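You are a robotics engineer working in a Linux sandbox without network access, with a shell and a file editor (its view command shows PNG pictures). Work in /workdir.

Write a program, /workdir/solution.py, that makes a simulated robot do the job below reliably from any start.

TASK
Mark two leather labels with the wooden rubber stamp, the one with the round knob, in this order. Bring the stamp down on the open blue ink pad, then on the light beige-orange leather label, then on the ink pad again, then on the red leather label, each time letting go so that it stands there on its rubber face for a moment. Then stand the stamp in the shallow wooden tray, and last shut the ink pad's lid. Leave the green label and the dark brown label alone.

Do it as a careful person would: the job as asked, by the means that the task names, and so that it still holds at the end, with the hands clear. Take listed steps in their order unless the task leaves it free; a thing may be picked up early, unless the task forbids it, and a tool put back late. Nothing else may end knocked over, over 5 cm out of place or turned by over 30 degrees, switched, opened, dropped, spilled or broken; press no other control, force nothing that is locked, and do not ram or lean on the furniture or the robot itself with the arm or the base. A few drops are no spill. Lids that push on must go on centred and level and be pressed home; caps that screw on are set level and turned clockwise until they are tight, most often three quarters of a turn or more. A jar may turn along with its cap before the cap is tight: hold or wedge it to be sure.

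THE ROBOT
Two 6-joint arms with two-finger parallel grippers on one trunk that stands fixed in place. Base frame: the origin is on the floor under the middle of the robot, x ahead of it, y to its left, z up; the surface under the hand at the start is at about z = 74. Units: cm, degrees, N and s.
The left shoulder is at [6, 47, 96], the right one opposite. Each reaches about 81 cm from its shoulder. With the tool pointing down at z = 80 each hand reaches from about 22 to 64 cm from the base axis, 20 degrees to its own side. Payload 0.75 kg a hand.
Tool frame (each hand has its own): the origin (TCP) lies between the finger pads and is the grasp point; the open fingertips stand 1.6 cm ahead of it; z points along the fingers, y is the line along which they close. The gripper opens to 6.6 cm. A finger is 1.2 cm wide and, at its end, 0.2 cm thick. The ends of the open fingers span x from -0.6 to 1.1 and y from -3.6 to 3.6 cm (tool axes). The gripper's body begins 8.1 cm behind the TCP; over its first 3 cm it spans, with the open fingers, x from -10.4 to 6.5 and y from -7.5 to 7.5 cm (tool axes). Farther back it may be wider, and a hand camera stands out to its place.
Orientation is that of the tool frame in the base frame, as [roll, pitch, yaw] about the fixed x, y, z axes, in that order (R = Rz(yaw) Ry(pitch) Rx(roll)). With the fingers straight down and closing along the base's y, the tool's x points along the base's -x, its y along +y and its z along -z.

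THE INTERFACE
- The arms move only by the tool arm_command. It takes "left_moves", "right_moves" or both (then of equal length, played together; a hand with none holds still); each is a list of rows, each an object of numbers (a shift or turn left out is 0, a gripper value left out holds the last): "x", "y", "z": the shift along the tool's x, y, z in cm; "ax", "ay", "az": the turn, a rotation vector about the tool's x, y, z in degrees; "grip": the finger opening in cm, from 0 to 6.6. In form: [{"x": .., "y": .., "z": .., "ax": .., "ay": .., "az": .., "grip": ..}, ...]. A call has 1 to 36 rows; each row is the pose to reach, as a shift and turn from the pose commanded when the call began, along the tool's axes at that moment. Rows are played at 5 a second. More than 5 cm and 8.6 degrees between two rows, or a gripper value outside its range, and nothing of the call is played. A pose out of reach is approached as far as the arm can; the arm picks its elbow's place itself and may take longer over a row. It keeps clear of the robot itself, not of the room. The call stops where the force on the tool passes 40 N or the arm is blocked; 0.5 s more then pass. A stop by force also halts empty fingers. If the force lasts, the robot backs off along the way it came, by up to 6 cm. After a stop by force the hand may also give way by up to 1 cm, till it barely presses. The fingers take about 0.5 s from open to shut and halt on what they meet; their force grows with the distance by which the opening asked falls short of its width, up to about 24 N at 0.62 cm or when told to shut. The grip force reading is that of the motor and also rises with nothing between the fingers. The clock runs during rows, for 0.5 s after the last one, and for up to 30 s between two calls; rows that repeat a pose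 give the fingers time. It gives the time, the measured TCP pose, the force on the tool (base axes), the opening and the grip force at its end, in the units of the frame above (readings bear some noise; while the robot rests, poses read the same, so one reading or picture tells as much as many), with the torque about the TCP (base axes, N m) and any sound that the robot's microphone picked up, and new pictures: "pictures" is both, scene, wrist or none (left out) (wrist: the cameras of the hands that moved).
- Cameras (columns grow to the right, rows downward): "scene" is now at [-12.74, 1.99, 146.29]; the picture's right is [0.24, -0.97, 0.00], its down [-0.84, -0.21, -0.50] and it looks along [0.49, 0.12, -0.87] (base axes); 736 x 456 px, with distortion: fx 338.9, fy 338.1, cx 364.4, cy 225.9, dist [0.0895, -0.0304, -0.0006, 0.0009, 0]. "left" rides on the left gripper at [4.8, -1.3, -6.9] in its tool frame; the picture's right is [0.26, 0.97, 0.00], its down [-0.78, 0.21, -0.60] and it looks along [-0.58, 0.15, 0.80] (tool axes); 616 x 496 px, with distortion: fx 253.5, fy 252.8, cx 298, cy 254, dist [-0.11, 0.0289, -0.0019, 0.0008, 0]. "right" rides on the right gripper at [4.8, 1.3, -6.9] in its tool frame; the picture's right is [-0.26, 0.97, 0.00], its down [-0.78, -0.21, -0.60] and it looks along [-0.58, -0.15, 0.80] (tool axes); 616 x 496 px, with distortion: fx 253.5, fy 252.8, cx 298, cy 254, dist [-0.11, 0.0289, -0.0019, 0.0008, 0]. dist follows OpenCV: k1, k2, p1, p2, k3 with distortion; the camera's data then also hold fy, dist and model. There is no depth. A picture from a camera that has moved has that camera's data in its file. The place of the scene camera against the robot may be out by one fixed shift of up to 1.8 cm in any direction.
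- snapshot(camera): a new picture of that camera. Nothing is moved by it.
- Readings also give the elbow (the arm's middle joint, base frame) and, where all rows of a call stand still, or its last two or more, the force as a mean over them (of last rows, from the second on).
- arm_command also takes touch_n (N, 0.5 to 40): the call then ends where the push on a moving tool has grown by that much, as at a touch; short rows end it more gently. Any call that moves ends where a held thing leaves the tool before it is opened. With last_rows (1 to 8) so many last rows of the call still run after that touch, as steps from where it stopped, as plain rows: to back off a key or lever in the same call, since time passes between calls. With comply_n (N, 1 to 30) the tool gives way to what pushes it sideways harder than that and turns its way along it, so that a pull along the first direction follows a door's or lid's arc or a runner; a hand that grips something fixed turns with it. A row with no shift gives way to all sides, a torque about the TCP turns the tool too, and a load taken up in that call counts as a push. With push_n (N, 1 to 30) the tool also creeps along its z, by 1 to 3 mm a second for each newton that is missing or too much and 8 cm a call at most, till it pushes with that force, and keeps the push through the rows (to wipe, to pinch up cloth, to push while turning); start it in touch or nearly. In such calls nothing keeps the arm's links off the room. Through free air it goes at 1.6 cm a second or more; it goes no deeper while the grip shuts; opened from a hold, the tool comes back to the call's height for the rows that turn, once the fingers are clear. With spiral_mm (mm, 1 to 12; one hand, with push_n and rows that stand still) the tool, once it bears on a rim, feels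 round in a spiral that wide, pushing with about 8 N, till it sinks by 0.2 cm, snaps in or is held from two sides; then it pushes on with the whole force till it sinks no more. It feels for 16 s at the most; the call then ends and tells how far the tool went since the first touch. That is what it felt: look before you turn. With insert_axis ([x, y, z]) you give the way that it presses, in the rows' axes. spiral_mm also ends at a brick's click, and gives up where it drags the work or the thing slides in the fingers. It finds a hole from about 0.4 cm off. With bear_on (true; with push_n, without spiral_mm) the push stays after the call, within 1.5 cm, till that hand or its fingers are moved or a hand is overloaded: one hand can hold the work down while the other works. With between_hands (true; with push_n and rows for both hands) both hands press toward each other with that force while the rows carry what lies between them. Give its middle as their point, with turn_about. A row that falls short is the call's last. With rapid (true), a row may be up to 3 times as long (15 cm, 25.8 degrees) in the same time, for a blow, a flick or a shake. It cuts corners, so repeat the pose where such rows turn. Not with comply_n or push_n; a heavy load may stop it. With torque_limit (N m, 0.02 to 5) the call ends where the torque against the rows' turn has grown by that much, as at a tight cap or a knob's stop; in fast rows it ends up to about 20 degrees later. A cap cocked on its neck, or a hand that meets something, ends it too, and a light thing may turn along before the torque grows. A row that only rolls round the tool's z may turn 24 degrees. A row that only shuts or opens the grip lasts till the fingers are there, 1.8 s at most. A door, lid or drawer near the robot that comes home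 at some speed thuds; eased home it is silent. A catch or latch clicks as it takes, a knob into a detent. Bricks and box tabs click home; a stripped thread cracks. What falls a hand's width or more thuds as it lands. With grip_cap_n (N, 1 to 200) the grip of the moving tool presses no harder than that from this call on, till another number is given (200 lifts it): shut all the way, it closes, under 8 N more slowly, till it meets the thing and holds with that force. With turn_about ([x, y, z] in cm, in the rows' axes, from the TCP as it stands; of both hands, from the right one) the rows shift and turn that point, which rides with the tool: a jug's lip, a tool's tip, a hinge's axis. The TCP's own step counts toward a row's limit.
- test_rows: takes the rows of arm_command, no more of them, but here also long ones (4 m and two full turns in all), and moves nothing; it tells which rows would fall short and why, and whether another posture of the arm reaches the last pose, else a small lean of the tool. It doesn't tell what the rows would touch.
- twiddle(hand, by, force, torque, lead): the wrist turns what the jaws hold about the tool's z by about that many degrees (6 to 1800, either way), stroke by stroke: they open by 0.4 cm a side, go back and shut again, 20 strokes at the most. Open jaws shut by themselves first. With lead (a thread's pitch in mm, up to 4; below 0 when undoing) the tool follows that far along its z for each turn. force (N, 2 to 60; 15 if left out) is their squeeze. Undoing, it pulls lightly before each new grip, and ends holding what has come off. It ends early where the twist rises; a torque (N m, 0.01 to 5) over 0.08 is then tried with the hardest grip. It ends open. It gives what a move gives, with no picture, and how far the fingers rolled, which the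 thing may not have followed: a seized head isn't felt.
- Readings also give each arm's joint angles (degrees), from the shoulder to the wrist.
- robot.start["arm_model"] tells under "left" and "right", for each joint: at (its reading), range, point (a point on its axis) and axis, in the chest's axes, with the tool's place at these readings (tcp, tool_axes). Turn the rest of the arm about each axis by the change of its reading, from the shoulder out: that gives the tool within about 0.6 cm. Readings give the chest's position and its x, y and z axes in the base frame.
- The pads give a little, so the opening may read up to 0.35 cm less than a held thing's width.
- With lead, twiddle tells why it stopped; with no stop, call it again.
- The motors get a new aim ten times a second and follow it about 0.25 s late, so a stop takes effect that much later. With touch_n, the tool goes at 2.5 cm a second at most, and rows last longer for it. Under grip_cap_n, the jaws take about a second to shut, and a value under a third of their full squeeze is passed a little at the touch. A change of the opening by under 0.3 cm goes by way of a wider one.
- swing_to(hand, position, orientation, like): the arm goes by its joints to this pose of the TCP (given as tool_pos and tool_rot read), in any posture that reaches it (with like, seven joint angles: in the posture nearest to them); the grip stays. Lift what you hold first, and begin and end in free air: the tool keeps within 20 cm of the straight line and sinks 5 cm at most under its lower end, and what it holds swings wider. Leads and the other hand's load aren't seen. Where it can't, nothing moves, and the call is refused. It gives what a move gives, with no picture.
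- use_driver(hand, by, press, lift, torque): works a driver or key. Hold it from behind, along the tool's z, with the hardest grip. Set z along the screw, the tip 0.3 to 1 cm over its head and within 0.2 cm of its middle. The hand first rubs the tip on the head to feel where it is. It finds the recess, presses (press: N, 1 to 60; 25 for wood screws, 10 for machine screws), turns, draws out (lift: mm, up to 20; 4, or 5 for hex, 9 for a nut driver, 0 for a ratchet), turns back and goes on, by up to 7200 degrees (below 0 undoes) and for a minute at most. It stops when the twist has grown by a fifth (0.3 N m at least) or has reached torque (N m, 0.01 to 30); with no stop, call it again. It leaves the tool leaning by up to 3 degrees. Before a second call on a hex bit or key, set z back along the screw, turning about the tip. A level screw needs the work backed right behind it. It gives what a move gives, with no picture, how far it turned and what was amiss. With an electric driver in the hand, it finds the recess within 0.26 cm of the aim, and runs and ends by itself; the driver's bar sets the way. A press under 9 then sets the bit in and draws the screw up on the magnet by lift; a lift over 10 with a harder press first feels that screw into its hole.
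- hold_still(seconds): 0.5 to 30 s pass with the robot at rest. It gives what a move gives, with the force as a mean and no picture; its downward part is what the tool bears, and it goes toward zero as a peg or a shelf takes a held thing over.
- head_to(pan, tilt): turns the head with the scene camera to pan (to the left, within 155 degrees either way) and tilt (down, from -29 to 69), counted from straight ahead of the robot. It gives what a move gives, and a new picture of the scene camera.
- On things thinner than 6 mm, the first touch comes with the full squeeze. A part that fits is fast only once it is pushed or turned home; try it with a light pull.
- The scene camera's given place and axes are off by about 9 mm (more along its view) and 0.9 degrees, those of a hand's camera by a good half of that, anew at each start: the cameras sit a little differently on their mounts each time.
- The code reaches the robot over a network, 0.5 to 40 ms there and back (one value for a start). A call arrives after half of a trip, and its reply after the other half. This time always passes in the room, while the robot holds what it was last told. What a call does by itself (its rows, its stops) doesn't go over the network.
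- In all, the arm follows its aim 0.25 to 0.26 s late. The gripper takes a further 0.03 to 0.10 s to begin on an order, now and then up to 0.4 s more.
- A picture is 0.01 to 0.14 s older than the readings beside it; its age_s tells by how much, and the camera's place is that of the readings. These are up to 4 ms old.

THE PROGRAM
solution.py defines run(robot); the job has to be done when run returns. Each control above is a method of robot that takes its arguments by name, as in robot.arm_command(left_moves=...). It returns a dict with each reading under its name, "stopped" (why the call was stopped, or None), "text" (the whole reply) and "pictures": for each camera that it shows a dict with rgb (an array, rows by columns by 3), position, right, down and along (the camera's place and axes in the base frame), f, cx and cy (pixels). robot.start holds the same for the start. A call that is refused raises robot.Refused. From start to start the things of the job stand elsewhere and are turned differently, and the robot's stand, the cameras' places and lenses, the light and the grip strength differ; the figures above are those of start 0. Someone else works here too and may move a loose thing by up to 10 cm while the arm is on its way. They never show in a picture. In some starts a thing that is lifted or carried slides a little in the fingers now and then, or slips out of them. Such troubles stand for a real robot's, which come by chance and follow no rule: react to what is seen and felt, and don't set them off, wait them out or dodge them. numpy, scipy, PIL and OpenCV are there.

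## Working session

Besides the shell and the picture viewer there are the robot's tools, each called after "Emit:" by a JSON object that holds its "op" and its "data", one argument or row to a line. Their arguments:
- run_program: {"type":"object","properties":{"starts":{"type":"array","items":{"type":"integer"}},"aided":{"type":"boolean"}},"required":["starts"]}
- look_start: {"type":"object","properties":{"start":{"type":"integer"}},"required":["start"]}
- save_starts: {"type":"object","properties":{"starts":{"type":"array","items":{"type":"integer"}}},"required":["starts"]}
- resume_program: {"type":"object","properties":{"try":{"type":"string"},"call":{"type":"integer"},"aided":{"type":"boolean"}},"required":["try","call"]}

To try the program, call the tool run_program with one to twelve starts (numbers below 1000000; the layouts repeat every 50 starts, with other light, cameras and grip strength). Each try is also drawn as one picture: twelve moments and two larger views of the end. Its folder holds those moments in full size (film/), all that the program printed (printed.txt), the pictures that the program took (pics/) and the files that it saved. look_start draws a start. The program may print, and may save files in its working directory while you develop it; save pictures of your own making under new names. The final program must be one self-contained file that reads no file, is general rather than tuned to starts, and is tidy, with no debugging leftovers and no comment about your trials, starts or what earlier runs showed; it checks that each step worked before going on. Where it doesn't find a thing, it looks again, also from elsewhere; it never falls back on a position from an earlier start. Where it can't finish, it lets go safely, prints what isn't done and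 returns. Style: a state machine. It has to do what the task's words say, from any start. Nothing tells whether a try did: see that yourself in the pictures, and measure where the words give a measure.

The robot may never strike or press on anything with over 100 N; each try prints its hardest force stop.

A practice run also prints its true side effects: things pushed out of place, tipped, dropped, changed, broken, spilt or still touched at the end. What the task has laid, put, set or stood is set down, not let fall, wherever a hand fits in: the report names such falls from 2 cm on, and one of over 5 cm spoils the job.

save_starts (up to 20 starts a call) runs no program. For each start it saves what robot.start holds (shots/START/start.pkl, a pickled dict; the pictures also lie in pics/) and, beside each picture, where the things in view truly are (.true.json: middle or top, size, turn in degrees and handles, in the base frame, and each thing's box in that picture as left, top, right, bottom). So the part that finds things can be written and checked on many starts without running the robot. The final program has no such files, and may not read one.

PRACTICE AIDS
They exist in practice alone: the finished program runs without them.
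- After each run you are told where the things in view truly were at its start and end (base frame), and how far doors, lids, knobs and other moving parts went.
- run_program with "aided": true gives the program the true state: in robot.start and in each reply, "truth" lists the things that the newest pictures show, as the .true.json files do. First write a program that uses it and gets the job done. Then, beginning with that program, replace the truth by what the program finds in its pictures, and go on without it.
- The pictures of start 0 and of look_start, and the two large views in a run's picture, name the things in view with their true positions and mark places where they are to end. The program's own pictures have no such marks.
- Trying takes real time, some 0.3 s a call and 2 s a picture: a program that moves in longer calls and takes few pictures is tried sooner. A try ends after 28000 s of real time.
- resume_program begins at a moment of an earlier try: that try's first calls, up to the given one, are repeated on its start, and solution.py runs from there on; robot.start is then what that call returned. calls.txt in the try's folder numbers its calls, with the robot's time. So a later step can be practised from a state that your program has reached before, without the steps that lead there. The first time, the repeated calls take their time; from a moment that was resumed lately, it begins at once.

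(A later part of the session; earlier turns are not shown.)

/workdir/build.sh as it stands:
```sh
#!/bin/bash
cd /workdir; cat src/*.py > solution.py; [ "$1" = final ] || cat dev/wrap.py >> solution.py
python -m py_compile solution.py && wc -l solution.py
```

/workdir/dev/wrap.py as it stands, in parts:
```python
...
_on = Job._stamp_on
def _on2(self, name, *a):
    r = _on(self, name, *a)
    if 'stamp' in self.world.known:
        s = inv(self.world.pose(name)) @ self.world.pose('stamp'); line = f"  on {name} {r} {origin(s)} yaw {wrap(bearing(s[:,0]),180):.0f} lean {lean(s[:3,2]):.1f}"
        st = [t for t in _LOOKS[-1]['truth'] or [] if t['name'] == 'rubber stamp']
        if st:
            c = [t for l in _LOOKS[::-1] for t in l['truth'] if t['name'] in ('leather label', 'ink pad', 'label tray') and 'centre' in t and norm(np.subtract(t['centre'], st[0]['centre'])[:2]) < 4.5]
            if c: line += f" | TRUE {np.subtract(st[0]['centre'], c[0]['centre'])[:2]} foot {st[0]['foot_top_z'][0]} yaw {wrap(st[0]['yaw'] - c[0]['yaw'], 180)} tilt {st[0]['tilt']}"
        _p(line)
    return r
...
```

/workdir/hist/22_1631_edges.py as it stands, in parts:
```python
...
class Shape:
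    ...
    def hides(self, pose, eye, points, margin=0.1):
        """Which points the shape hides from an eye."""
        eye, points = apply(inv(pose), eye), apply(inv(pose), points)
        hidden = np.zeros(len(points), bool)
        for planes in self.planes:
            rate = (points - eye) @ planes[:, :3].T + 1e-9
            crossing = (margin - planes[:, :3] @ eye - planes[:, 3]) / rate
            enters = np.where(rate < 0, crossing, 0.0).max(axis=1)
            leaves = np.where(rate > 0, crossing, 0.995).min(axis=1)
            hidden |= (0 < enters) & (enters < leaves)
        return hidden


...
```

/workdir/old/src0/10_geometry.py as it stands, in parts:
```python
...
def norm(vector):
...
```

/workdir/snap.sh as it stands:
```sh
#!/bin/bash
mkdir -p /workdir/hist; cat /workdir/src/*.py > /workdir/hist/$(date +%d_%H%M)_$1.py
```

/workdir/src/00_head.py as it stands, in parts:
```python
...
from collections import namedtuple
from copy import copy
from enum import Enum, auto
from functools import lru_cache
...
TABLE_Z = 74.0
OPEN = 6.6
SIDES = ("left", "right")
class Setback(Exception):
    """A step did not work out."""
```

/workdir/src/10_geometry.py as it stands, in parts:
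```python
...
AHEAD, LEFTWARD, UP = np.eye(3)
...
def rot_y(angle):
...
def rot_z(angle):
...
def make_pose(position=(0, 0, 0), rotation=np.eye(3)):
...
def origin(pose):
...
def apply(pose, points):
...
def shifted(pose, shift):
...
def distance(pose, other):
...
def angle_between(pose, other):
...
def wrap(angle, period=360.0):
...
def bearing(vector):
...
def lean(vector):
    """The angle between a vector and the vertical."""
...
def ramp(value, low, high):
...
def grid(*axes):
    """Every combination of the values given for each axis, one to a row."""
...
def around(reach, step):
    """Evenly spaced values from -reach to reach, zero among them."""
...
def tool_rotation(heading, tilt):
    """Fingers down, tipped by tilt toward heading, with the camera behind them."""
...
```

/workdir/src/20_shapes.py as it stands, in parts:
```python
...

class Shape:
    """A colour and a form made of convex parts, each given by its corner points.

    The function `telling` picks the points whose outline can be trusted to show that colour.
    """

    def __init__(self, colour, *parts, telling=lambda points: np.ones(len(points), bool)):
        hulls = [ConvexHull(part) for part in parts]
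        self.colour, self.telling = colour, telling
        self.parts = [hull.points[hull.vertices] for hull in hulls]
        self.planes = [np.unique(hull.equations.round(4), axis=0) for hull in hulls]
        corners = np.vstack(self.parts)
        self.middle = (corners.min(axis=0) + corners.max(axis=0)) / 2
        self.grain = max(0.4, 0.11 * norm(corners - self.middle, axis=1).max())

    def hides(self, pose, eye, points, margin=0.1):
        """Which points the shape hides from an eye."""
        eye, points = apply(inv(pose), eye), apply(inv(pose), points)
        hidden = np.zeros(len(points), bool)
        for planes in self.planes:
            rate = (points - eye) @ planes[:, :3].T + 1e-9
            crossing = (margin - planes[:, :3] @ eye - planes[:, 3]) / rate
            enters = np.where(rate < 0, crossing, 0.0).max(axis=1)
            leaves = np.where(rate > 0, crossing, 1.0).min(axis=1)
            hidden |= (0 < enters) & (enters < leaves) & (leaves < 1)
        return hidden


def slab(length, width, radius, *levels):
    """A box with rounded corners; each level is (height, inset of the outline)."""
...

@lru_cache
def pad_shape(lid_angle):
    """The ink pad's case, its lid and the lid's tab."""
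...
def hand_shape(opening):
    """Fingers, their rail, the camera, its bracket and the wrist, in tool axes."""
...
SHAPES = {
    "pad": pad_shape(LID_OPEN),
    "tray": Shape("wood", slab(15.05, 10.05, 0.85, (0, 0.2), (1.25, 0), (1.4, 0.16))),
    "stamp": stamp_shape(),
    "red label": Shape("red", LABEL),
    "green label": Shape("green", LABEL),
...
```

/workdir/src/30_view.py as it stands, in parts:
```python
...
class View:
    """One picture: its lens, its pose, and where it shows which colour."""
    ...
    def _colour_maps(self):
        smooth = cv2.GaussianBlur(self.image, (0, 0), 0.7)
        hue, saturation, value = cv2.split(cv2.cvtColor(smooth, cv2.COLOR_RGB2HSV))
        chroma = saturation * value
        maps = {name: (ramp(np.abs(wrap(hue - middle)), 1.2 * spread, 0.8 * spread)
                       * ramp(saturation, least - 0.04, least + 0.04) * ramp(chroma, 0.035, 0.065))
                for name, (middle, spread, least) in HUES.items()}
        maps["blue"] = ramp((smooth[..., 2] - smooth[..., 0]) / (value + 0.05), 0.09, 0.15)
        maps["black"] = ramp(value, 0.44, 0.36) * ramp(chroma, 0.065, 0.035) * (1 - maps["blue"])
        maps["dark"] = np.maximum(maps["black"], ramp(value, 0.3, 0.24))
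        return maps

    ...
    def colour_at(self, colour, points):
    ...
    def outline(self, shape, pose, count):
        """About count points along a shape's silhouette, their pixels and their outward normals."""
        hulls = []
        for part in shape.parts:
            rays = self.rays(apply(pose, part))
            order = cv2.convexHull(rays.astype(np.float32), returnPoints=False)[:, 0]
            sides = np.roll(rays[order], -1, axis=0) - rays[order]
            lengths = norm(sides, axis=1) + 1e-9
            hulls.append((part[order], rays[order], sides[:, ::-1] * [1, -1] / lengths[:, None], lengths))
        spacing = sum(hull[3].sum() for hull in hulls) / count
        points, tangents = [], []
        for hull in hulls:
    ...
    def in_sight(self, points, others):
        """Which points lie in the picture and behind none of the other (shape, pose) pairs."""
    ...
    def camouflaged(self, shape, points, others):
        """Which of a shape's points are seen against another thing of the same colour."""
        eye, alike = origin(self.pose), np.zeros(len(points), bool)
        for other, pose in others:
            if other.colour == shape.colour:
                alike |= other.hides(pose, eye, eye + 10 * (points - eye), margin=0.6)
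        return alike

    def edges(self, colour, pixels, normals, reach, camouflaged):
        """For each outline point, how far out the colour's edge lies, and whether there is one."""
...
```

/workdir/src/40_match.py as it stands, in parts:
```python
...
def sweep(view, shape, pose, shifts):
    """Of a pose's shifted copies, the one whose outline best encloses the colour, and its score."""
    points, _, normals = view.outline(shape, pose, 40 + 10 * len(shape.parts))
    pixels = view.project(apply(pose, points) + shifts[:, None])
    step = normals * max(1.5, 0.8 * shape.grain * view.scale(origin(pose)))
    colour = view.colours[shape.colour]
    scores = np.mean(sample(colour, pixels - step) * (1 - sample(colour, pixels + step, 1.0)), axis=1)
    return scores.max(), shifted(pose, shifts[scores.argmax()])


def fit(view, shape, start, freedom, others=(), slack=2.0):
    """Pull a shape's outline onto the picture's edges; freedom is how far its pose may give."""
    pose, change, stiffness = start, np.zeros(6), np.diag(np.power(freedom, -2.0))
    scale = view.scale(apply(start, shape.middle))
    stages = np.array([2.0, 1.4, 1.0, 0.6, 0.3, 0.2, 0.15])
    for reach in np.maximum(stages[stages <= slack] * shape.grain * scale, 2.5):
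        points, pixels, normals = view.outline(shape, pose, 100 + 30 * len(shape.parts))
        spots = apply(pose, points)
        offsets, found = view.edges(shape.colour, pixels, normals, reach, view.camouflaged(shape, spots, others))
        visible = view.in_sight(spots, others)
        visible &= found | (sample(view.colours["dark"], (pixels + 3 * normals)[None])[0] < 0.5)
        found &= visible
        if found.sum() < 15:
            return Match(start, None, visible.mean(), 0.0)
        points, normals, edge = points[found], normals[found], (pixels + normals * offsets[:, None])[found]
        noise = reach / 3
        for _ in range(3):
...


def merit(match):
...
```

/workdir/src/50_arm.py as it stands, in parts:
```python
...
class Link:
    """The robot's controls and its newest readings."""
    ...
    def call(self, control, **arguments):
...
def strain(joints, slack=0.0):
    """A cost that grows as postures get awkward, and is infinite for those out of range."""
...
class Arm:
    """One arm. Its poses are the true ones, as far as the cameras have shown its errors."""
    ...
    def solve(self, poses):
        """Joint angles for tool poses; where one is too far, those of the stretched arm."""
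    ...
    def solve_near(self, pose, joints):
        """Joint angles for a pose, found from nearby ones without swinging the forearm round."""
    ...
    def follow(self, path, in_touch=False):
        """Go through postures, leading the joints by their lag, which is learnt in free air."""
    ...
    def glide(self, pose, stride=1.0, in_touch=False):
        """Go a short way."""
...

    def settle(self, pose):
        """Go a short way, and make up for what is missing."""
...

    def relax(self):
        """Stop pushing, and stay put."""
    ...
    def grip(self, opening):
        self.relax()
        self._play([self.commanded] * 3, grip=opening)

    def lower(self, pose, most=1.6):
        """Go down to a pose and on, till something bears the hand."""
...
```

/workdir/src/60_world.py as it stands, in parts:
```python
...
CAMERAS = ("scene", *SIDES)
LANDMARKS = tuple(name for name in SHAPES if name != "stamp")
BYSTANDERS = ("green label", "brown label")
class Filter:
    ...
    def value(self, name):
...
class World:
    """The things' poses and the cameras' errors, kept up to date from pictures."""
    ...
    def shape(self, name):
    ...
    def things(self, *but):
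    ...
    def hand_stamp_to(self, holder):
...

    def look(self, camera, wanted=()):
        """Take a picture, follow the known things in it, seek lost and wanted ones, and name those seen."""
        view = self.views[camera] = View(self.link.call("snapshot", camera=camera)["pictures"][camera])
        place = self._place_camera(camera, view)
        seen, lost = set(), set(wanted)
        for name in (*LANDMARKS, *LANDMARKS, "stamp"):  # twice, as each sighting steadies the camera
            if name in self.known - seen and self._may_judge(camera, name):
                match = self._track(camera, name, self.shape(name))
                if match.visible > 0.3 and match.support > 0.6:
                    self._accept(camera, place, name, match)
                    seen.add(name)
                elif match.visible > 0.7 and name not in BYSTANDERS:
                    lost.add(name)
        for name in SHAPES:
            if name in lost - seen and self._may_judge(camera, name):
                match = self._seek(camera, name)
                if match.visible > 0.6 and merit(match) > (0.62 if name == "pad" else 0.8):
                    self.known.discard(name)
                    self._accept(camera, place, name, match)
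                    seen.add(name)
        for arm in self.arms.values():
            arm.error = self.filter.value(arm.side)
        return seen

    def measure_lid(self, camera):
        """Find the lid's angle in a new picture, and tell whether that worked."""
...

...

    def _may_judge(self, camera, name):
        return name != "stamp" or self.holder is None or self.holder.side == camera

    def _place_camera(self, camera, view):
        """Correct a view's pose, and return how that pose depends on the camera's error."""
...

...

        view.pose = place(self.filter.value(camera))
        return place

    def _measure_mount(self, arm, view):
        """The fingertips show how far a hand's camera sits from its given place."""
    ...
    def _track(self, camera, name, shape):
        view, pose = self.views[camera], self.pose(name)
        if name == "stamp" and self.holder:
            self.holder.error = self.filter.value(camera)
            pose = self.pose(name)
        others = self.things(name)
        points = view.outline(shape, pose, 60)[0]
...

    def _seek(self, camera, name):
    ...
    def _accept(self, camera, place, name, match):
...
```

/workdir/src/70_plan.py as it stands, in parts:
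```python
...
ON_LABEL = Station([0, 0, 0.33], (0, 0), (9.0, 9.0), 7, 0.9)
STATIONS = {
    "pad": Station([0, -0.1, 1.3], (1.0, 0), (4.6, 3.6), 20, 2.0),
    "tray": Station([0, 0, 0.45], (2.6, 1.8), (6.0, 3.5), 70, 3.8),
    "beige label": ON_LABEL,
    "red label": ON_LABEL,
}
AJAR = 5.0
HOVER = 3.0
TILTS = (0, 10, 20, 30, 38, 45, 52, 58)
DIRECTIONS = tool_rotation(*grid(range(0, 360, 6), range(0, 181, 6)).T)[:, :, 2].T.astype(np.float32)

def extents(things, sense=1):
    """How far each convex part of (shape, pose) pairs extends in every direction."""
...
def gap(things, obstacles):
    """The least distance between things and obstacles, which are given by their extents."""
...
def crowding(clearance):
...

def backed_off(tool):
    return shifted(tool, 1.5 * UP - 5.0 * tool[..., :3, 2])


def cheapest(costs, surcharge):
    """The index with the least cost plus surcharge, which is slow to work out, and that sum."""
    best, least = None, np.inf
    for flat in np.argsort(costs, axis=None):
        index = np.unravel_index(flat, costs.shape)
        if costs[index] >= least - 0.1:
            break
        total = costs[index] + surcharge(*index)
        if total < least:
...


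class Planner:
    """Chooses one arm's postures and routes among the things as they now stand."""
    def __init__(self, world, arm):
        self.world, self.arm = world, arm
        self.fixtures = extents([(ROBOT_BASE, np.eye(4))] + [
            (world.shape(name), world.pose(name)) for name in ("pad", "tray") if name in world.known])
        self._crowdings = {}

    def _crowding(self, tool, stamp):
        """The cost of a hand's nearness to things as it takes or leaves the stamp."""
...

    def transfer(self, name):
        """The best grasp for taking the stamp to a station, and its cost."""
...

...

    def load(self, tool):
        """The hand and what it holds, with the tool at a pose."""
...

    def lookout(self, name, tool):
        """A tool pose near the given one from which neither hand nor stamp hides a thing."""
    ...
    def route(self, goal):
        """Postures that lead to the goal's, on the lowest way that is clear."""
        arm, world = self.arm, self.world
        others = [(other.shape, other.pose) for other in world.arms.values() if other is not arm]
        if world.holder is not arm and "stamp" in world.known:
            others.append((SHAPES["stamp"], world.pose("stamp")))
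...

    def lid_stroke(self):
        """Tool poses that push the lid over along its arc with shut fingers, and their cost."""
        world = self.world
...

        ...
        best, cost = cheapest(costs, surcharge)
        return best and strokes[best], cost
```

View /workdir/view/a.png

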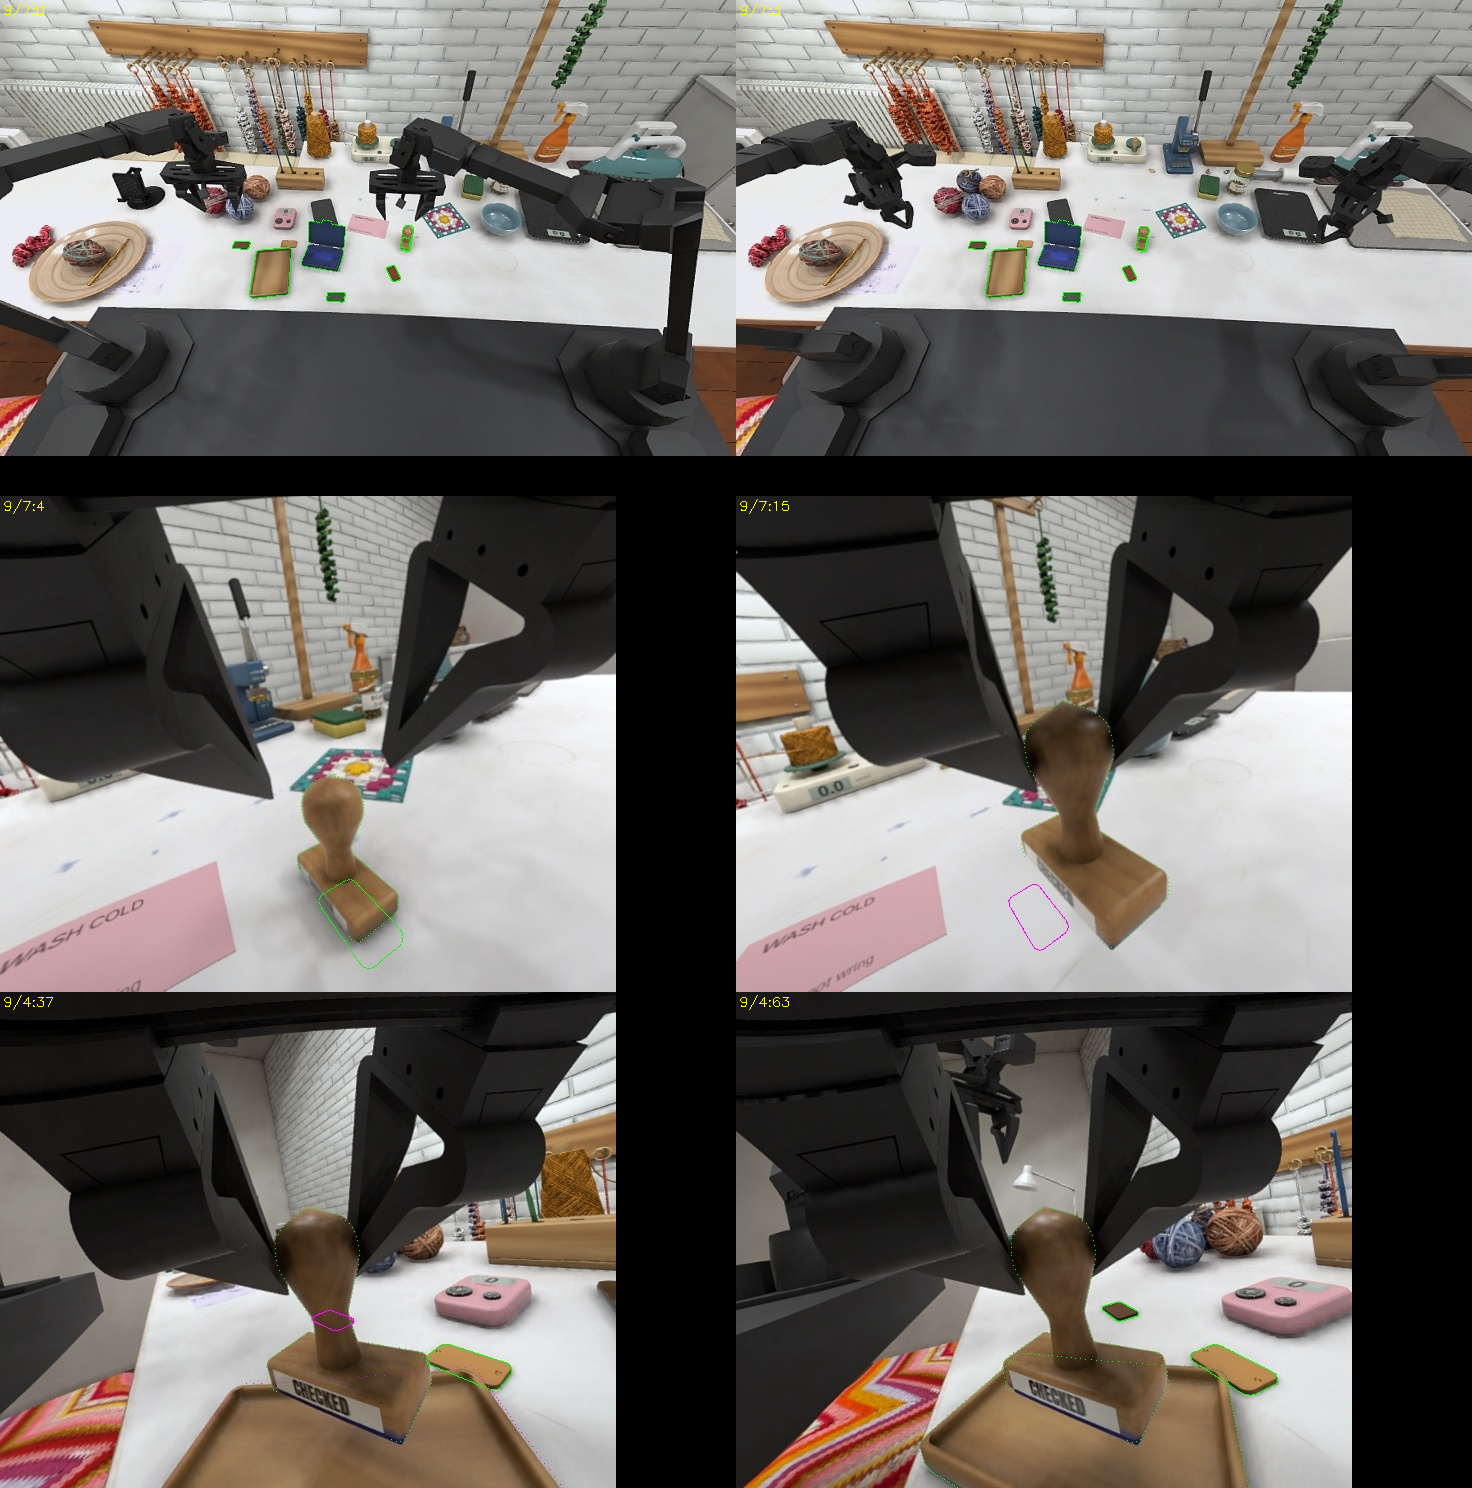

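```bash
cd /workdir && export OMP_NUM_THREADS=1 OPENBLAS_NUM_THREADS=1 && cat dev/t_plan.py && python - <<'E'
from dev.ed import *
cut('20','class Shape:','    def hides','''class Shape:
    """A colour and a form made of convex parts, each given by its corner points.

    The function `telling` picks the points whose outline can be trusted to show that colour.
    The outline of a hollow thing is that of its `envelope`.
    """

    def __init__(self, colour, *parts, telling=lambda points: np.ones(len(points), bool), envelope=None):
        hulls = [ConvexHull(part) for part in parts]
        self.colour, self.telling = colour, telling
        self.parts = [hull.points[hull.vertices] for hull in hulls]
        self.planes = [np.unique(hull.equations.round(4), axis=0) for hull in hulls]
        self.outlined = self.parts if envelope is None else [envelope]
        corners = np.vstack(self.outlined)
        self.middle = (corners.min(axis=0) + corners.max(axis=0)) / 2
        self.grain = max(0.4, 0.11 * norm(corners - self.middle, axis=1).max())
        self.flat = self.middle[2] < 1.5

''')
sub('20','''            leaves = np.where(rate > 0, crossing, 1.0).min(axis=1)
            hidden |= (0 < enters) & (enters < leaves) & (leaves < 1)
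''','''            leaves = np.where(rate > 0, crossing, 0.995).min(axis=1)
            hidden |= (0 < enters) & (enters < leaves)
''')
sub('20','''@lru_cache
def pad_shape''','''def tray_shape():
    """A floor and four rims."""
    side, end = grid([-7.4, 7.4], [4.25, 5.0], [0, 1.4]), grid([6.75, 7.5], [-4.9, 4.9], [0, 1.4])
    return Shape("wood", grid([-7, 7], [-4.5, 4.5], [-1, -0.5]), side, end, side * [1, -1, 1], end * [-1, 1, 1],
                 envelope=slab(15.05, 10.05, 0.85, (0, 0.2), (1.25, 0), (1.4, 0.16)))


@lru_cache
def pad_shape''')
sub('20','''Shape("wood", slab(15.05, 10.05, 0.85, (0, 0.2), (1.25, 0), (1.4, 0.16))),''','tray_shape(),')
sub('30','for part in shape.parts:','for part in shape.outlined:')
sub('30','margin=0.6','margin=0.7')
sub('40','40 + 10 * len(shape.parts)','40 + 10 * len(shape.outlined)')
sub('40','100 + 30 * len(shape.parts)','100 + 30 * len(shape.outlined)')
sub('40','''        offsets, found = view.edges(shape.colour, pixels, normals, reach, view.camouflaged(shape, spots, others))
        visible = view.in_sight(spots, others)
''','''        camouflaged = view.camouflaged(shape, spots, others)
        offsets, found = view.edges(shape.colour, pixels, normals, reach, camouflaged & ~shape.flat)
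        visible = view.in_sight(spots, others) & (found | ~(camouflaged & shape.flat))
''')

cut('70','def backed_off','def cheapest','''def backed_off(tool):
    return shifted(tool, 1.5 * UP - 5.0 * tool[..., :3, 2])


def jostling(grasp, other):
    """The cost of two hands' nearness while both hold the stamp."""
    if grasp[:3, 2] @ other[:3, 2] > 0.2:
        return np.inf
    return crowding(gap([(hand_shape(AJAR), grasp)], extents([(hand_shape(AJAR), other)])) - 0.3)


''')
sub('70','''DIRECTIONS = ''','''BLOCK_GRASPS = np.array([make_pose(rot_z(end) @ [-2.0, 0, 0.5], tool_rotation(end, tilt)) @ make_pose([-0.9, 0, -1.5])
                         for end in (0, 180) for tilt in (38, 45, 52)])
HAND_OVER_COST = 3.0
DIRECTIONS = ''')
sub('70','''        self.world, self.arm = world, arm
''','''        self.world, self.arm = world, arm
        self.other = next(other for other in world.arms.values() if other is not arm)
''')
cut('70','    def transfer(','    def load(','''    def pickups(self):
        """The grasps that are possible where the stamp now is, and their costs."""
        stamp = self.world.pose("stamp")
        grasps, costs = self.grasps()
        costs = costs + strain(self.arm.solve(stamp @ grasps))
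        costs += [self._crowding(stamp @ grasp, stamp) if np.isfinite(cost) else 0
                  for grasp, cost in zip(grasps, costs)]
        return grasps[np.isfinite(costs)], costs[np.isfinite(costs)]

    def delivery(self, name, grasps, grasp_costs=0.0, slack=0.0):
        """The best of some grasps and the best seat for setting the stamp on a station."""
        seats, seat_costs = self.seats(name)
        stamps = self.world.pose(name) @ seats
        tools = stamps[:, None] @ grasps
        costs = seat_costs[:, None] + grasp_costs + strain(self.arm.solve(tools), slack)
        best, cost = cheapest(costs, lambda seat, grasp: self._crowding(tools[seat, grasp], stamps[seat]))
        return Plan(cost, grasps[best[1]], seats[best[0]]) if best else Plan(np.inf)

    def takeovers(self, name):
        """What it costs the other hand to set the stamp on a station, for each grasp on the block."""
        planner = Planner(self.world, self.other)
        return np.array([planner.delivery(name, grasp[None]).cost for grasp in BLOCK_GRASPS])

    def transfer(self, name):
        """The best way of taking the stamp to a station; a plan without a seat needs the other hand."""
        grasps, costs = self.pickups()
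        if not len(grasps):
            return Plan(np.inf)
        direct = self.delivery(name, grasps, costs)
        if direct.cost < 2 * HAND_OVER_COST:
            return direct
        best, cost = cheapest(costs[:, None] + self.takeovers(name) + HAND_OVER_COST,
                              lambda own, other: jostling(grasps[own], BLOCK_GRASPS[other]))
        return Plan(cost, grasps[best[0]]) if cost < direct.cost else direct

    def meeting(self, name):
        """Where to hold out the stamp, and the other hand's grasp for taking it on to a station."""
        hold = inv(self.world.stamp)
        grasp_costs = self.takeovers(name) + [jostling(hold, grasp) for grasp in BLOCK_GRASPS]
        x, y, height, slant, turn = grid(range(28, 53, 4), range(-20, 21, 4), [HOVER, 6, 10, 14], [0, 15, 30],
                                         range(0, 360, 10)).T
        stamps = make_pose(np.c_[x, y, TABLE_Z + height], rot_y(-slant) @ rot_z(turn))
        costs = strain(self.arm.solve(stamps @ hold)) + 0.4 * height + slant / 15
        for _, pose in self.world.things("stamp"):
            costs += 2 * ramp(np.hypot(x - pose[0, 3], y - pose[1, 3]), 12, 4)
        stamps, costs = stamps[np.isfinite(costs)], costs[np.isfinite(costs)]
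        tools = stamps[:, None] @ BLOCK_GRASPS

        def surcharge(place, grasp):
            return sum(self._crowding(tool, stamps[place]) for tool in (stamps[place] @ hold, tools[place, grasp]))

        best, cost = cheapest(costs[:, None] + grasp_costs + strain(self.other.solve(tools)), surcharge)
        return Plan(cost, BLOCK_GRASPS[best[1]], stamps[best[0]]) if best else Plan(np.inf)

''')
sub('70','''AJAR = 5.0
''','''# grasp: the tool's pose in the stamp's axes; seat: the pose that the stamp is to be given.
Plan = namedtuple("Plan", "cost grasp seat", defaults=(None, None))
AJAR = 5.0
''')
sub('70','''        others = [(other.shape, other.pose) for other in world.arms.values() if other is not arm]
''','''        others = [(self.other.shape, self.other.pose)]
''')
E
```

```text
exec(open('/workdir/dev/load.py').read())
P=pickle.load(open('dev/places.pkl','rb'))
def setup(s):
    j=Job(type('R',(),dict(start=P[s]['start']))); w=j.world
    for k,p in P[s]['poses'].items():
        if k=='stamp': w.stamp=p
        else: w.filter.reset(k,[*origin(p)[:2],bearing(p[:,0])],[.1,.1,1])
        w.known.add(k)
    for h in SIDES: j.arms[h].error=P[s]['err'][h]
    return j,w
if __name__=='__main__':
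  for s in map(int,sys.argv[1:]) if sys.argv[1:] else P:
    j,w=setup(s); line=f'{s:2d}'; t0=time.time()
    for st in STEPS:
        j.arm,g=j._best_arm(lambda p:p.transfer(st))
        if g is None:
            line+=f' | {st[:3]} NONE            '; w.stamp=w.pose(st)@make_pose(STATIONS[st].seat); continue
        c=Planner(w,j.arm).transfer(st)[1]
        w.holder=j.arm; w.stamp=inv(g); seat=Planner(w,j.arm).placement(st); w.holder=None; w.stamp=w.pose(st)@seat
        line+=f' | {st[:3]} {j.arm.side[0]} t{lean(-g[:3,2]):2.0f} a{wrap(bearing(seat[:,0]),180):3.0f} o{norm(origin(seat)[:2]):.0f} c{c:2.0f}'
    j.arm,sk=j._best_arm(Planner.lid_stroke)
    line+=' | lid '+('NONE' if sk is None else f'{j.arm.side[0]} t{lean(-sk[0][:3,2]):.0f} x{(inv(w.pose("pad"))@sk[0])[0,3]:.0f}')
    print(line,f'{time.time()-t0:.0f}s',flush=True)
```

```bash
cd /workdir && export OMP_NUM_THREADS=1 OPENBLAS_NUM_THREADS=1 && cat > src/80_job.py <<'E'
# ---------------------------------------------------------------------------
# The job
# ---------------------------------------------------------------------------

STEPS = ("pad", "beige label", "pad", "red label", "tray")


class State(Enum):
    PREPARE = auto()
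    SURVEY = auto()
    APPROACH = auto()
    GRASP = auto()
    HAND_OVER = auto()
    CARRY = auto()
    SET_DOWN = auto()
    LET_STAND = auto()
    PUT_ASIDE = auto()
    SHUT_LID = auto()
    CHECK_END = auto()
    RECOVER = auto()
    GIVE_UP = auto()
    DONE = auto()


def has_moved(before, after):
    return distance(before, after) > 1.5 or angle_between(before, after) > 12


class Job:
    """The state machine. Each state has a method of its name, which returns the next state."""

    MOST_SETBACKS = 14
    MOST_STATES = 160

    def __init__(self, robot):
        self.link = Link(robot)
        self.arms = {side: Arm(self.link, side) for side in SIDES}
        self.world = World(self.link, self.arms)
        self.arm = self.arms["right"]
        self.step = 0
        self.plan = None

    def run(self):
        state, setbacks = State.PREPARE, 0
        for count in itertools.count():
            try:
                state = getattr(self, state.name.lower())()
            except Setback as setback:
                print(f"{state.name}: {setback}")
                state, setbacks = State.RECOVER, setbacks + 1
            if state is State.DONE:
                return
            if setbacks > self.MOST_SETBACKS or count > self.MOST_STATES:
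                state = State.GIVE_UP

    @property
    def station(self):
        return STEPS[self.step]

    @property
    def planner(self):
        return Planner(self.world, self.arm)

    # States

    def prepare(self):
        """Look over the table with all cameras, and take the hands aside."""
        self.link.call("head_to", pan=3, tilt=50)
        for arm in self.arms.values():
            if arm.opening < OPEN - 0.1:
                arm.grip(OPEN)
        for camera in CAMERAS:
            self.world.look(camera, set(SHAPES) - self.world.known)
        self._park(*self.arms.values())
        self.world.look("scene", set(SHAPES) - self.world.known)
        return State.SURVEY

    def survey(self):
        """Find what is needed and not known, and take up the job where it stands."""
        if not self._find(*{"pad", "stamp", *STEPS[self.step:]} - self.world.known):
            return State.GIVE_UP
        if self.step == len(STEPS):
            return State.SHUT_LID if self.world.lid_angle else State.CHECK_END
        return State.CARRY if self.world.holder else State.APPROACH

    def approach(self):
        """Choose hand and grasp for the next step, and bring the hand before the knob."""
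        world = self.world
        if STATIONS[self.station] is ON_LABEL and not self._stamp_on("pad"):
            self.step -= 1  # a stamp that has stood elsewhere needs fresh ink
        self.arm, self.plan = self._best_arm(lambda planner: planner.transfer(self.station))
        if self.plan.grasp is None:
            raise Setback(f"no hand can take the stamp to the {self.station}")
        self._clear_the_way()
        planned = world.pose("stamp")
        self._travel(self.arm, backed_off(planned @ self.plan.grasp))
        if not self._sees("stamp") or has_moved(planned, world.pose("stamp")):
            return State.SURVEY
        return State.GRASP

    def grasp(self):
        """Shut the fingers on the knob, and lift."""
        self._take_hold(self.plan.grasp)
        self.arm.glide(shifted(self.arm.pose, (HOVER + 0.5) * UP))
        self._check_hold()
        return State.HAND_OVER if self.plan.seat is None else State.CARRY

    def hand_over(self):
        """Hold the stamp out, and let the other hand take it by the block."""
        giver, taker = self.arm, self.planner.other
        meeting = self.planner.meeting(self.station)
        if meeting.seat is None:
            return State.PUT_ASIDE
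        taker.grip(AJAR)
        self._travel(giver, meeting.seat @ inv(self.world.stamp))
        self._check_hold()
        self.arm = taker
        self._travel(taker, backed_off(self.world.pose("stamp") @ meeting.grasp))
        if "stamp" not in self.world.look(taker.side, {"stamp"}):
            raise Setback("the other hand does not see the stamp")
        self._take_hold(meeting.grasp)
        self._let_go(giver)
        self._park(giver)
        self._check_hold()
        return State.CARRY

    def carry(self):
        """Take the stamp close to its station, and look at both."""
        if not self._choose_seat():
            return State.HAND_OVER
        planned = self._seated_tool()
        self._travel(self.arm, self.planner.lookout(self.station, planned))
        if self.station not in self._check_hold(self.station) and not self._find(self.station):
            return State.GIVE_UP
        return State.CARRY if has_moved(planned, self._seated_tool()) else State.SET_DOWN

    def set_down(self):
        """Hold the stamp level over its seat, and lower it till it bears."""
        if not self._choose_seat():
            return State.HAND_OVER
        arm, planned = self.arm, self._seated_tool()
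        self._travel(arm, shifted(planned, HOVER * UP))
        arm.settle(shifted(planned, 1.2 * UP))
        for _ in range(3):
            self._check_hold()
            planned, earlier = self._seated_tool(), planned
            if has_moved(planned, earlier):
                arm.glide(shifted(arm.pose, HOVER * UP))
                return State.CARRY
            arm.settle(shifted(planned, 0.8 * UP))
            if distance(planned, earlier) < 0.4:
                break
        arm.lower(planned)
        self._check_hold()
        if not self._stamp_on(self.station, margin=0.25):
            raise Setback("the stamp came down off its seat")
        return State.LET_STAND

    def let_stand(self):
        """Let go, draw back, and see that the stamp stands where it should."""
        self._let_go(self.arm)
        self.link.call("hold_still", seconds=1.0)
        if not self._find("stamp") or not self._stamp_on(self.station):
            raise Setback(f"the stamp does not stand on the {self.station}")
        print(f"The stamp stood on the {self.station}.")
        self.step += 1
        return State.SURVEY

    def put_aside(self):
        """Stand the stamp on a bare patch of the table."""
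        tool = self.planner.bare_patch() @ inv(self.world.stamp)
        self._travel(self.arm, shifted(tool, HOVER * UP))
        self.arm.lower(tool)
        self._let_go(self.arm)
        self._sees("stamp")
        return State.SURVEY

    def shut_lid(self):
        """Push the lid over from behind."""
        world = self.world
        self.arm, stroke = self._best_arm(Planner.lid_stroke)
        if stroke.tools is None:
            raise Setback("no hand can get behind the lid")
        arm, planned = self.arm, world.pose("pad")
        self._clear_the_way()
        self._travel(arm, shifted(planned @ stroke.tools[len(stroke.tools) // 2], 7 * UP))
        if not self._find("pad") or has_moved(planned, world.pose("pad")):
            return State.SURVEY
        arm.grip(0.0)
        first, *rest = world.pose("pad") @ stroke.tools
        self._travel(arm, shifted(first, 6 * UP))
        arm.settle(first)
        arm.trace(rest)
        arm.glide(shifted(backed_off(arm.pose), 4 * UP), stride=2.0)
        arm.grip(AJAR)
        return State.CHECK_END

    def check_end(self):
        """See that the lid is shut and the stamp still in the tray, and take the hands clear."""
        if not any(self.world.measure_lid(camera) for camera in self._viewpoints()):
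            return State.GIVE_UP
        if not self._find("stamp") or not self._stamp_on("tray"):
            self.step = STEPS.index("tray")
            raise Setback("the stamp no longer stands in the tray")
        if self.world.lid_angle:
            raise Setback("the lid is not shut")
        self._park(*self.arms.values())
        print("The lid is shut, and the job is done.")
        return State.DONE

    def recover(self):
        """Get the working hand free, and find out what became of the stamp."""
        world = self.world
        self.link.call("hold_still", seconds=1.0)
        if world.holder and world.holder.opening < 1.0:
            self._let_go(world.holder)
        if world.holder is self.arm:
            self.arm.glide(shifted(self.arm.pose, 1.5 * UP))
        else:
            self._let_go(self.arm)
        if world.holder:
            self.arm = world.holder
            self._park(self.planner.other)
            self._check_hold()
        else:
            self._sees("stamp")
        return State.SURVEY

    def give_up(self):
        """Let go safely, and tell what is left to do."""
        with suppress(Setback):
            if self.world.holder:
                self.arm = self.world.holder
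                self._park(self.planner.other)
                self.put_aside()
            self._park(*self.arms.values())
        print("Not done:", ", ".join([f"stamp on the {name}" for name in STEPS[self.step:]] + ["lid seen shut"]))
        return State.DONE

    # Moving

    def _travel(self, arm, tool):
        arm.follow(Planner(self.world, arm).route(arm.solve(tool)))

    def _park(self, *arms):
        for arm in arms:
            rest = make_pose([33, 46 * arm.outward, 98], tool_rotation(-50 * arm.outward, 0))
            if distance(arm.pose, rest) > 4:
                self._travel(arm, rest)

    def _clear_the_way(self):
        self._park(self.planner.other)
        if abs(self.arm.opening - AJAR) > 0.3:
            self.arm.grip(AJAR)

    def _take_hold(self, grasp):
        """Centre the working hand on a grasp by sight, and shut its fingers."""
        world, arm = self.world, self.arm
        for _ in range(3):
            planned = world.pose("stamp")
            arm.settle(planned @ grasp)
            if "stamp" not in world.look(arm.side, {"stamp"}) or has_moved(planned, world.pose("stamp")):
                raise Setback("the stamp is not between the fingers")
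            if distance(arm.pose, world.pose("stamp") @ grasp) < 0.3:
                break
        arm.grip(0.0)
        if not 2.2 < arm.opening < 3.5:
            raise Setback("the fingers missed the stamp")
        world.hand_stamp_to(arm)

    def _let_go(self, arm):
        if self.world.holder is arm:
            self.world.hand_stamp_to(None)
        arm.grip(AJAR)
        arm.glide(backed_off(arm.pose))

    # Choosing

    def _best_arm(self, make_plan):
        plans = {arm: make_plan(Planner(self.world, arm)) for arm in self.arms.values()}
        arm = min(plans, key=lambda arm: plans[arm].cost + 0.5 * (arm is not self.arm))
        return arm, plans[arm]

    def _choose_seat(self):
        self.plan = self.planner.delivery(self.station, inv(self.world.stamp)[None], slack=7)
        return self.plan.seat is not None

    def _seated_tool(self):
        return self.world.pose(self.station) @ self.plan.seat @ inv(self.world.stamp)

    # Looking

    def _viewpoints(self):
        """Bring one camera after another into place, and name it."""
        yield self.arm.side
        yield "scene"
        with suppress(Setback):
            self.arm.glide(shifted(backed_off(self.arm.pose), 7 * UP), stride=2.0)
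            yield self.arm.side
        self._park(*self.arms.values())
        yield "scene"
        for place, heading in (([30, 26, 98], -30), ([46, 22, 98], -20), ([34, 14, 98], -80), ([44, 6, 98], -40)):
            for arm in self.arms.values():
                if arm is not self.world.holder:
                    self._travel(arm, make_pose(np.multiply(place, [1, arm.outward, 1]),
                                                tool_rotation(heading * arm.outward, 0)))
                    yield arm.side
                    self._park(arm)

    def _find(self, *names):
        """Look for things till all have been seen, and tell whether they have."""
        missing, viewpoints = set(names), self._viewpoints()
        while missing and (camera := next(viewpoints, None)):
            missing -= self.world.look(camera, missing)
        self._park(self.planner.other)
        self.world.known -= missing
        for name in missing:
            print(f"The {name} was not found.")
        return not missing

    def _sees(self, name):
        """Look for a thing with the working hand; if it isn't seen, its place is forgotten."""
        if name not in self.world.look(self.arm.side, {name}):
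            self.world.known.discard(name)
        return name in self.world.known

    def _check_hold(self, *wanted):
        """See how the stamp sits in the fingers, and name the things seen."""
        if self.arm.opening < 1.0:
            raise Setback("the stamp has left the fingers")
        return self.world.look(self.arm.side, {"stamp", *wanted})

    def _stamp_on(self, name, margin=0.0):
        stamp, station = inv(self.world.pose(name)) @ self.world.pose("stamp"), STATIONS[name]
        offset = origin(stamp) - station.seat
        return norm(offset[:2]) < station.near - margin and abs(offset[2]) < 0.8 and lean(stamp[:3, 2]) < 8


def run(robot):
    Job(robot).run()
E
python - <<'E'
from dev.ed import *
sub('00','from copy import copy\n','from contextlib import suppress\nfrom copy import copy\n')
sub('20','[-4.5, 4.5], [-1, -0.5]','[-4.5, 4.5], [-0.1, 0]')
sub('30','''        maps["dark"]''','''        maps["white"] = ramp(value, 0.5, 0.6) * ramp(saturation, 0.12, 0.08)
        maps["dark"]''')
sub('50','''    def settle(''','''    def trace(self, poses):
        """Go through poses that lie close together, pushing something along."""
        path = [self.joints]
        for pose in poses:
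            path.append(self.solve_near(pose, path[-1]))
        self.follow(path[1:], in_touch=True)

    def settle(''')
sub('50','''> 0.25:
                return
''','''> 0.25:
                self.relax()
                return
''')
cut('60','    def look(','    def measure_lid','''    def look(self, camera, wanted=()):
        """Take a picture, follow the known things in it, seek lost and wanted ones, and name those seen."""
        view = self.views[camera] = View(self.link.call("snapshot", camera=camera)["pictures"][camera])
        place = self._place_camera(camera, view)
        seen, lost = set(), set(wanted)
        stamp = ("stamp",) if "stamp" in wanted else ()
        for name in 2 * LANDMARKS + stamp:  # twice, as each sighting steadies the camera
            if name in self.known - seen:
                match = self._track(camera, name, self.shape(name))
                if match.visible > 0.3 and match.support > 0.6:
                    self._accept(camera, place, name, match)
                    seen.add(name)
                elif match.visible > 0.7 and name not in BYSTANDERS:
                    lost.add(name)
        for name in SHAPES:
            if name in lost - seen:
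                match = self._seek(camera, name)
                if match.visible > 0.6 and merit(match) > (0.7 if name == "pad" else 0.8):
                    self.known.discard(name)
                    self._accept(camera, place, name, match)
                    seen.add(name)
        return seen

''')
cut('60','    def _may_judge','    def _place_camera','')
sub('60','''        if name == "stamp" and self.holder:
            self.holder.error = self.filter.value(camera)
            pose = self.pose(name)
''','')
sub('60','''            view.pose = place(self.filter.value(camera))
        self.known.add(name)''','''            view.pose = place(self.filter.value(camera))
            for arm in self.arms.values():
                arm.error = self.filter.value(arm.side)
        self.known.add(name)''')
sub('70','''AJAR = 5.0
''','''Stroke = namedtuple("Stroke", "cost tools")
AJAR = 5.0
''')
sub('70','''        return best and strokes[best], cost
''','''        return Stroke(cost, best and inv(world.pose("pad")) @ strokes[best])
''')
sub('70','"""Tool poses that push the lid over along its arc with shut fingers, and their cost."""','"""Tool poses, in the pad\'s axes, that push the lid over along its arc with shut fingers."""')
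sub('70','''    def load(self''','''    def bare_patch(self):
        """A pose for the held stamp on the nearest bare part of the table."""
        x, y, turn = grid(range(24, 53, 3), range(-39, 40, 3), range(0, 360, 15)).T
        stamps = make_pose(np.c_[x, y, np.full(len(x), TABLE_Z)], rot_z(turn))
        tools = stamps @ inv(self.world.stamp)
        patch = grid(around(4, 1), around(4, 1), [0])

        def surcharge(index):
            bare = self.world.views["scene"].colour_at("white", apply(stamps[index], patch)).mean()
            return 100 * (1 - bare) + self._crowding(tools[index], stamps[index])

        best, _ = cheapest(strain(self.arm.solve(tools), slack=7) + 0.05 * distance(tools, self.arm.pose), surcharge)
        if best is None:
            raise Setback("there is no room to put the stamp down")
        return stamps[best]

    def load(self''')
sub('dev/wrap.py','def _on2(self, name, *a):\n    r = _on(self, name, *a)','def _on2(self, name, **a):\n    r = _on(self, name, **a)')
cut('dev/t_plan.py','    for st in STEPS','    print(line','''    for st in STEPS:
        j.arm,p=j._best_arm(lambda p:p.transfer(st)); g=p.grasp
        if g is None:
            line+=f' | {st[:3]} NONE            '; w.stamp=w.pose(st)@make_pose(STATIONS[st].seat); continue
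        w.holder=j.arm; w.stamp=inv(g)
        if p.seat is None:
            m=j.planner.meeting(st); A=j.arm; j.arm=j.planner.other
            if m.seat is None: line+=' | NO MEETING'; break
            line+=f' | HO t{lean(-g[:3,2]):.0f} h{bearing(g[:,2]):.0f} c{m.cost:.0f} {origin(m.seat).round()} l{lean(m.seat[:3,2]):.0f} gap{gap([(hand_shape(AJAR),g)],extents([(hand_shape(AJAR),m.grasp)])):.1f} {A.solve(m.seat@g)[3:].round()} {j.arm.solve(m.seat@m.grasp)[3:].round()}'
            g=m.grasp; w.holder=j.arm; w.stamp=inv(g)
        seat=j.planner.delivery(st,g[None],slack=7).seat; w.holder=None; w.stamp=w.pose(st)@seat
        line+=f' | {st[:3]} {j.arm.side[0]} t{lean(-g[:3,2]):2.0f} a{wrap(bearing(seat[:,0]),180):3.0f} o{norm(origin(seat)[:2]):.0f} c{p.cost:2.0f}' if p.cost>3 else f' | {j.arm.side[0]}'
    j.arm,sk=j._best_arm(Planner.lid_stroke); sk=sk.tools
    line+=' | lid '+('NONE' if sk is None else f'{j.arm.side[0]} t{lean(-sk[0][:3,2]):.0f} x{sk[0][0,3]:.0f}')
''')
E
(python dev/t_plan.py $(seq 0 18) > /tmp/w1 2>&1 & python dev/t_plan.py $(seq 19 37) > /tmp/w2 2>&1; wait); cat /tmp/w1 /tmp/w2 | sed -E 's/ +/ /g'
```

```text
 0 | l | l | l | r | HO t30 h0 c8 [32. -4. 77.] l0 gap1.4 [ 39. 45. -87.] [ 34. -18. -24.] | tra l t52 a 15 o1 c 9 | lid l t10 x0 1s
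 1 | r | l | l | r | r | lid l t10 x-0 1s
 2 | r | l | l | r | HO t52 h180 c8 [ 28. -12. 77.] l0 gap1.1 [-35. -34. 15.] [-44. 45. 81.] | tra l t38 a 0 o0 c11 | lid l t0 x0 2s
 3 | l | l | l | l | l | lid l t10 x-0 1s
 4 | r | l | l | r | tra r t52 a-25 o0 c 3 | lid l t0 x0 2s
 5 | r | l | l | r | HO t45 h180 c8 [32. 12. 77.] l0 gap2.0 [ 50. 52. -83.] [ 26. -46. -5.] | tra l t52 a 0 o0 c 9 | lid r t10 x-0 2s
 6 | l | l | l | r | HO t38 h175 c8 [28. 16. 77.] l0 gap1.8 [ 22. 30. -35.] [ 69. -50. -16.] | tra l t52 a 15 o1 c 9 | lid r t38 x4 1s
 7 | pad r t38 a 0 o0 c 3 | l | l | l | l | lid l t0 x-0 1s
 8 | r | l | l | r | tra l t45 a 55 o0 c 4 | lid l t0 x-0 1s
 9 | r | l | l | r | r | lid r t30 x4 1s
10 | r | l | l | l | l | lid l t0 x-0 1s
11 | r | l | l | r | l | lid r t10 x-0 2s
12 | l | l | l | r | tra l t52 a-65 o0 c 4 | lid l t0 x-0 1s
13 | r | l | l | r | l | lid l t10 x0 2s
14 | r | l | l | r | HO t38 h0 c11 [ 40. -16. 77.] l0 gap1.3 [ 44. 62. -118.] [ 2. 17. -2.] | tra l t45 a 90 o0 c12 | lid l t10 x-0 1s
15 | r | l | l | r | tra r t45 a 0 o2 c 4 | lid l t10 x0 1s
16 | l | l | l | HO t38 h180 c3 [32. -8. 77.] l0 gap2.0 [-42. 50. 78.] [-36. -27. 15.] | red r t52 a 0 o0 c 6 | HO t52 h0 c10 [ 28. -16. 77.] l0 gap1.6 [-42. -27. 18.] [-52. 44. 82.] | tra l t45 a-85 o0 c12 | lid l t0 x0 2s
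17 | r | l | l | r | tra r t45 a 0 o2 c 6 | lid r t10 x0 1s
18 | r | l | l | r | HO t38 h0 c9 [28. 16. 77.] l0 gap2.0 [ 32. 35. -46.] [ 72. -47. -15.] | tra l t52 a 10 o1 c11 | lid l t0 x0 2s
19 | r | l | l | r | l | lid r t30 x4 1s
20 | r | l | l | r | HO t38 h0 c7 [28. 16. 77.] l0 gap2.0 [ 20. 34. -35.] [ 70. -49. -14.] | tra l t52 a 15 o1 c 9 | lid l t20 x-0 1s
21 | l | l | l | r | HO t38 h180 c11 [48. 4. 77.] l0 gap1.3 [ 23. 32. -28.] [-47. 68. 105.] | tra l t45 a-90 o0 c13 | lid l t10 x0 2s
22 | l | l | l | l | l | lid l t10 x0 2s
23 | r | l | l | r | r | lid l t10 x0 1s
24 | r | l | l | r | r | lid l t10 x0 1s
25 | r | l | l | r | l | lid l t10 x0 1s
26 | pad r t10 a -5 o0 c11 | l | l | r | tra r t45 a 0 o1 c 4 | lid r t10 x0 1s
27 | r | l | l | r | HO t38 h0 c5 [28. 16. 77.] l0 gap2.0 [ 21. 33. -38.] [ 65. -42. -12.] | tra l t52 a 0 o0 c 7 | lid l t20 x0 1s
28 | r | l | l | r | tra r t45 a 0 o2 c 7 | lid l t10 x-0 1s
29 | r | l | l | r | r | lid l t10 x0 1s
30 | l | l | l | l | l | lid l t0 x0 1s
31 | r | l | l | r | l | lid l t20 x-0 2s
32 | r | l | l | r | HO t38 h0 c6 [28. 12. 77.] l0 gap2.0 [ 25. 32. -44.] [ 55. -42. -9.] | tra l t52 a 15 o1 c 9 | lid r t30 x0 2s
33 | r | l | l | r | HO t52 h0 c6 [ 28. -16. 77.] l0 gap1.1 [-34. -35. 15.] [-40. 46. 71.] | tra l t38 a 0 o0 c 9 | lid l t10 x-0 2s
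34 | l | l | l | r | HO t38 h0 c8 [40. -4. 77.] l0 gap2.0 [ 42. 74. -109.] [-18. -13. 15.] | tra l t52 a-15 o1 c 9 | lid l t0 x0 2s
35 | l | l | l | r | HO t52 h0 c8 [ 28. -16. 77.] l0 gap1.6 [-36. -34. 11.] [-51. 47. 83.] | tra l t45 a 20 o1 c10 | lid l t10 x-0 2s
36 | r | l | l | l | l | lid l t10 x0 2s
37 | r | l | l | r | tra l t45 a 20 o0 c 4 | lid l t0 x0 2s
```

```bash
cd /workdir && ./build.sh && ./snap.sh handover
```

```text
1533 solution.py
```

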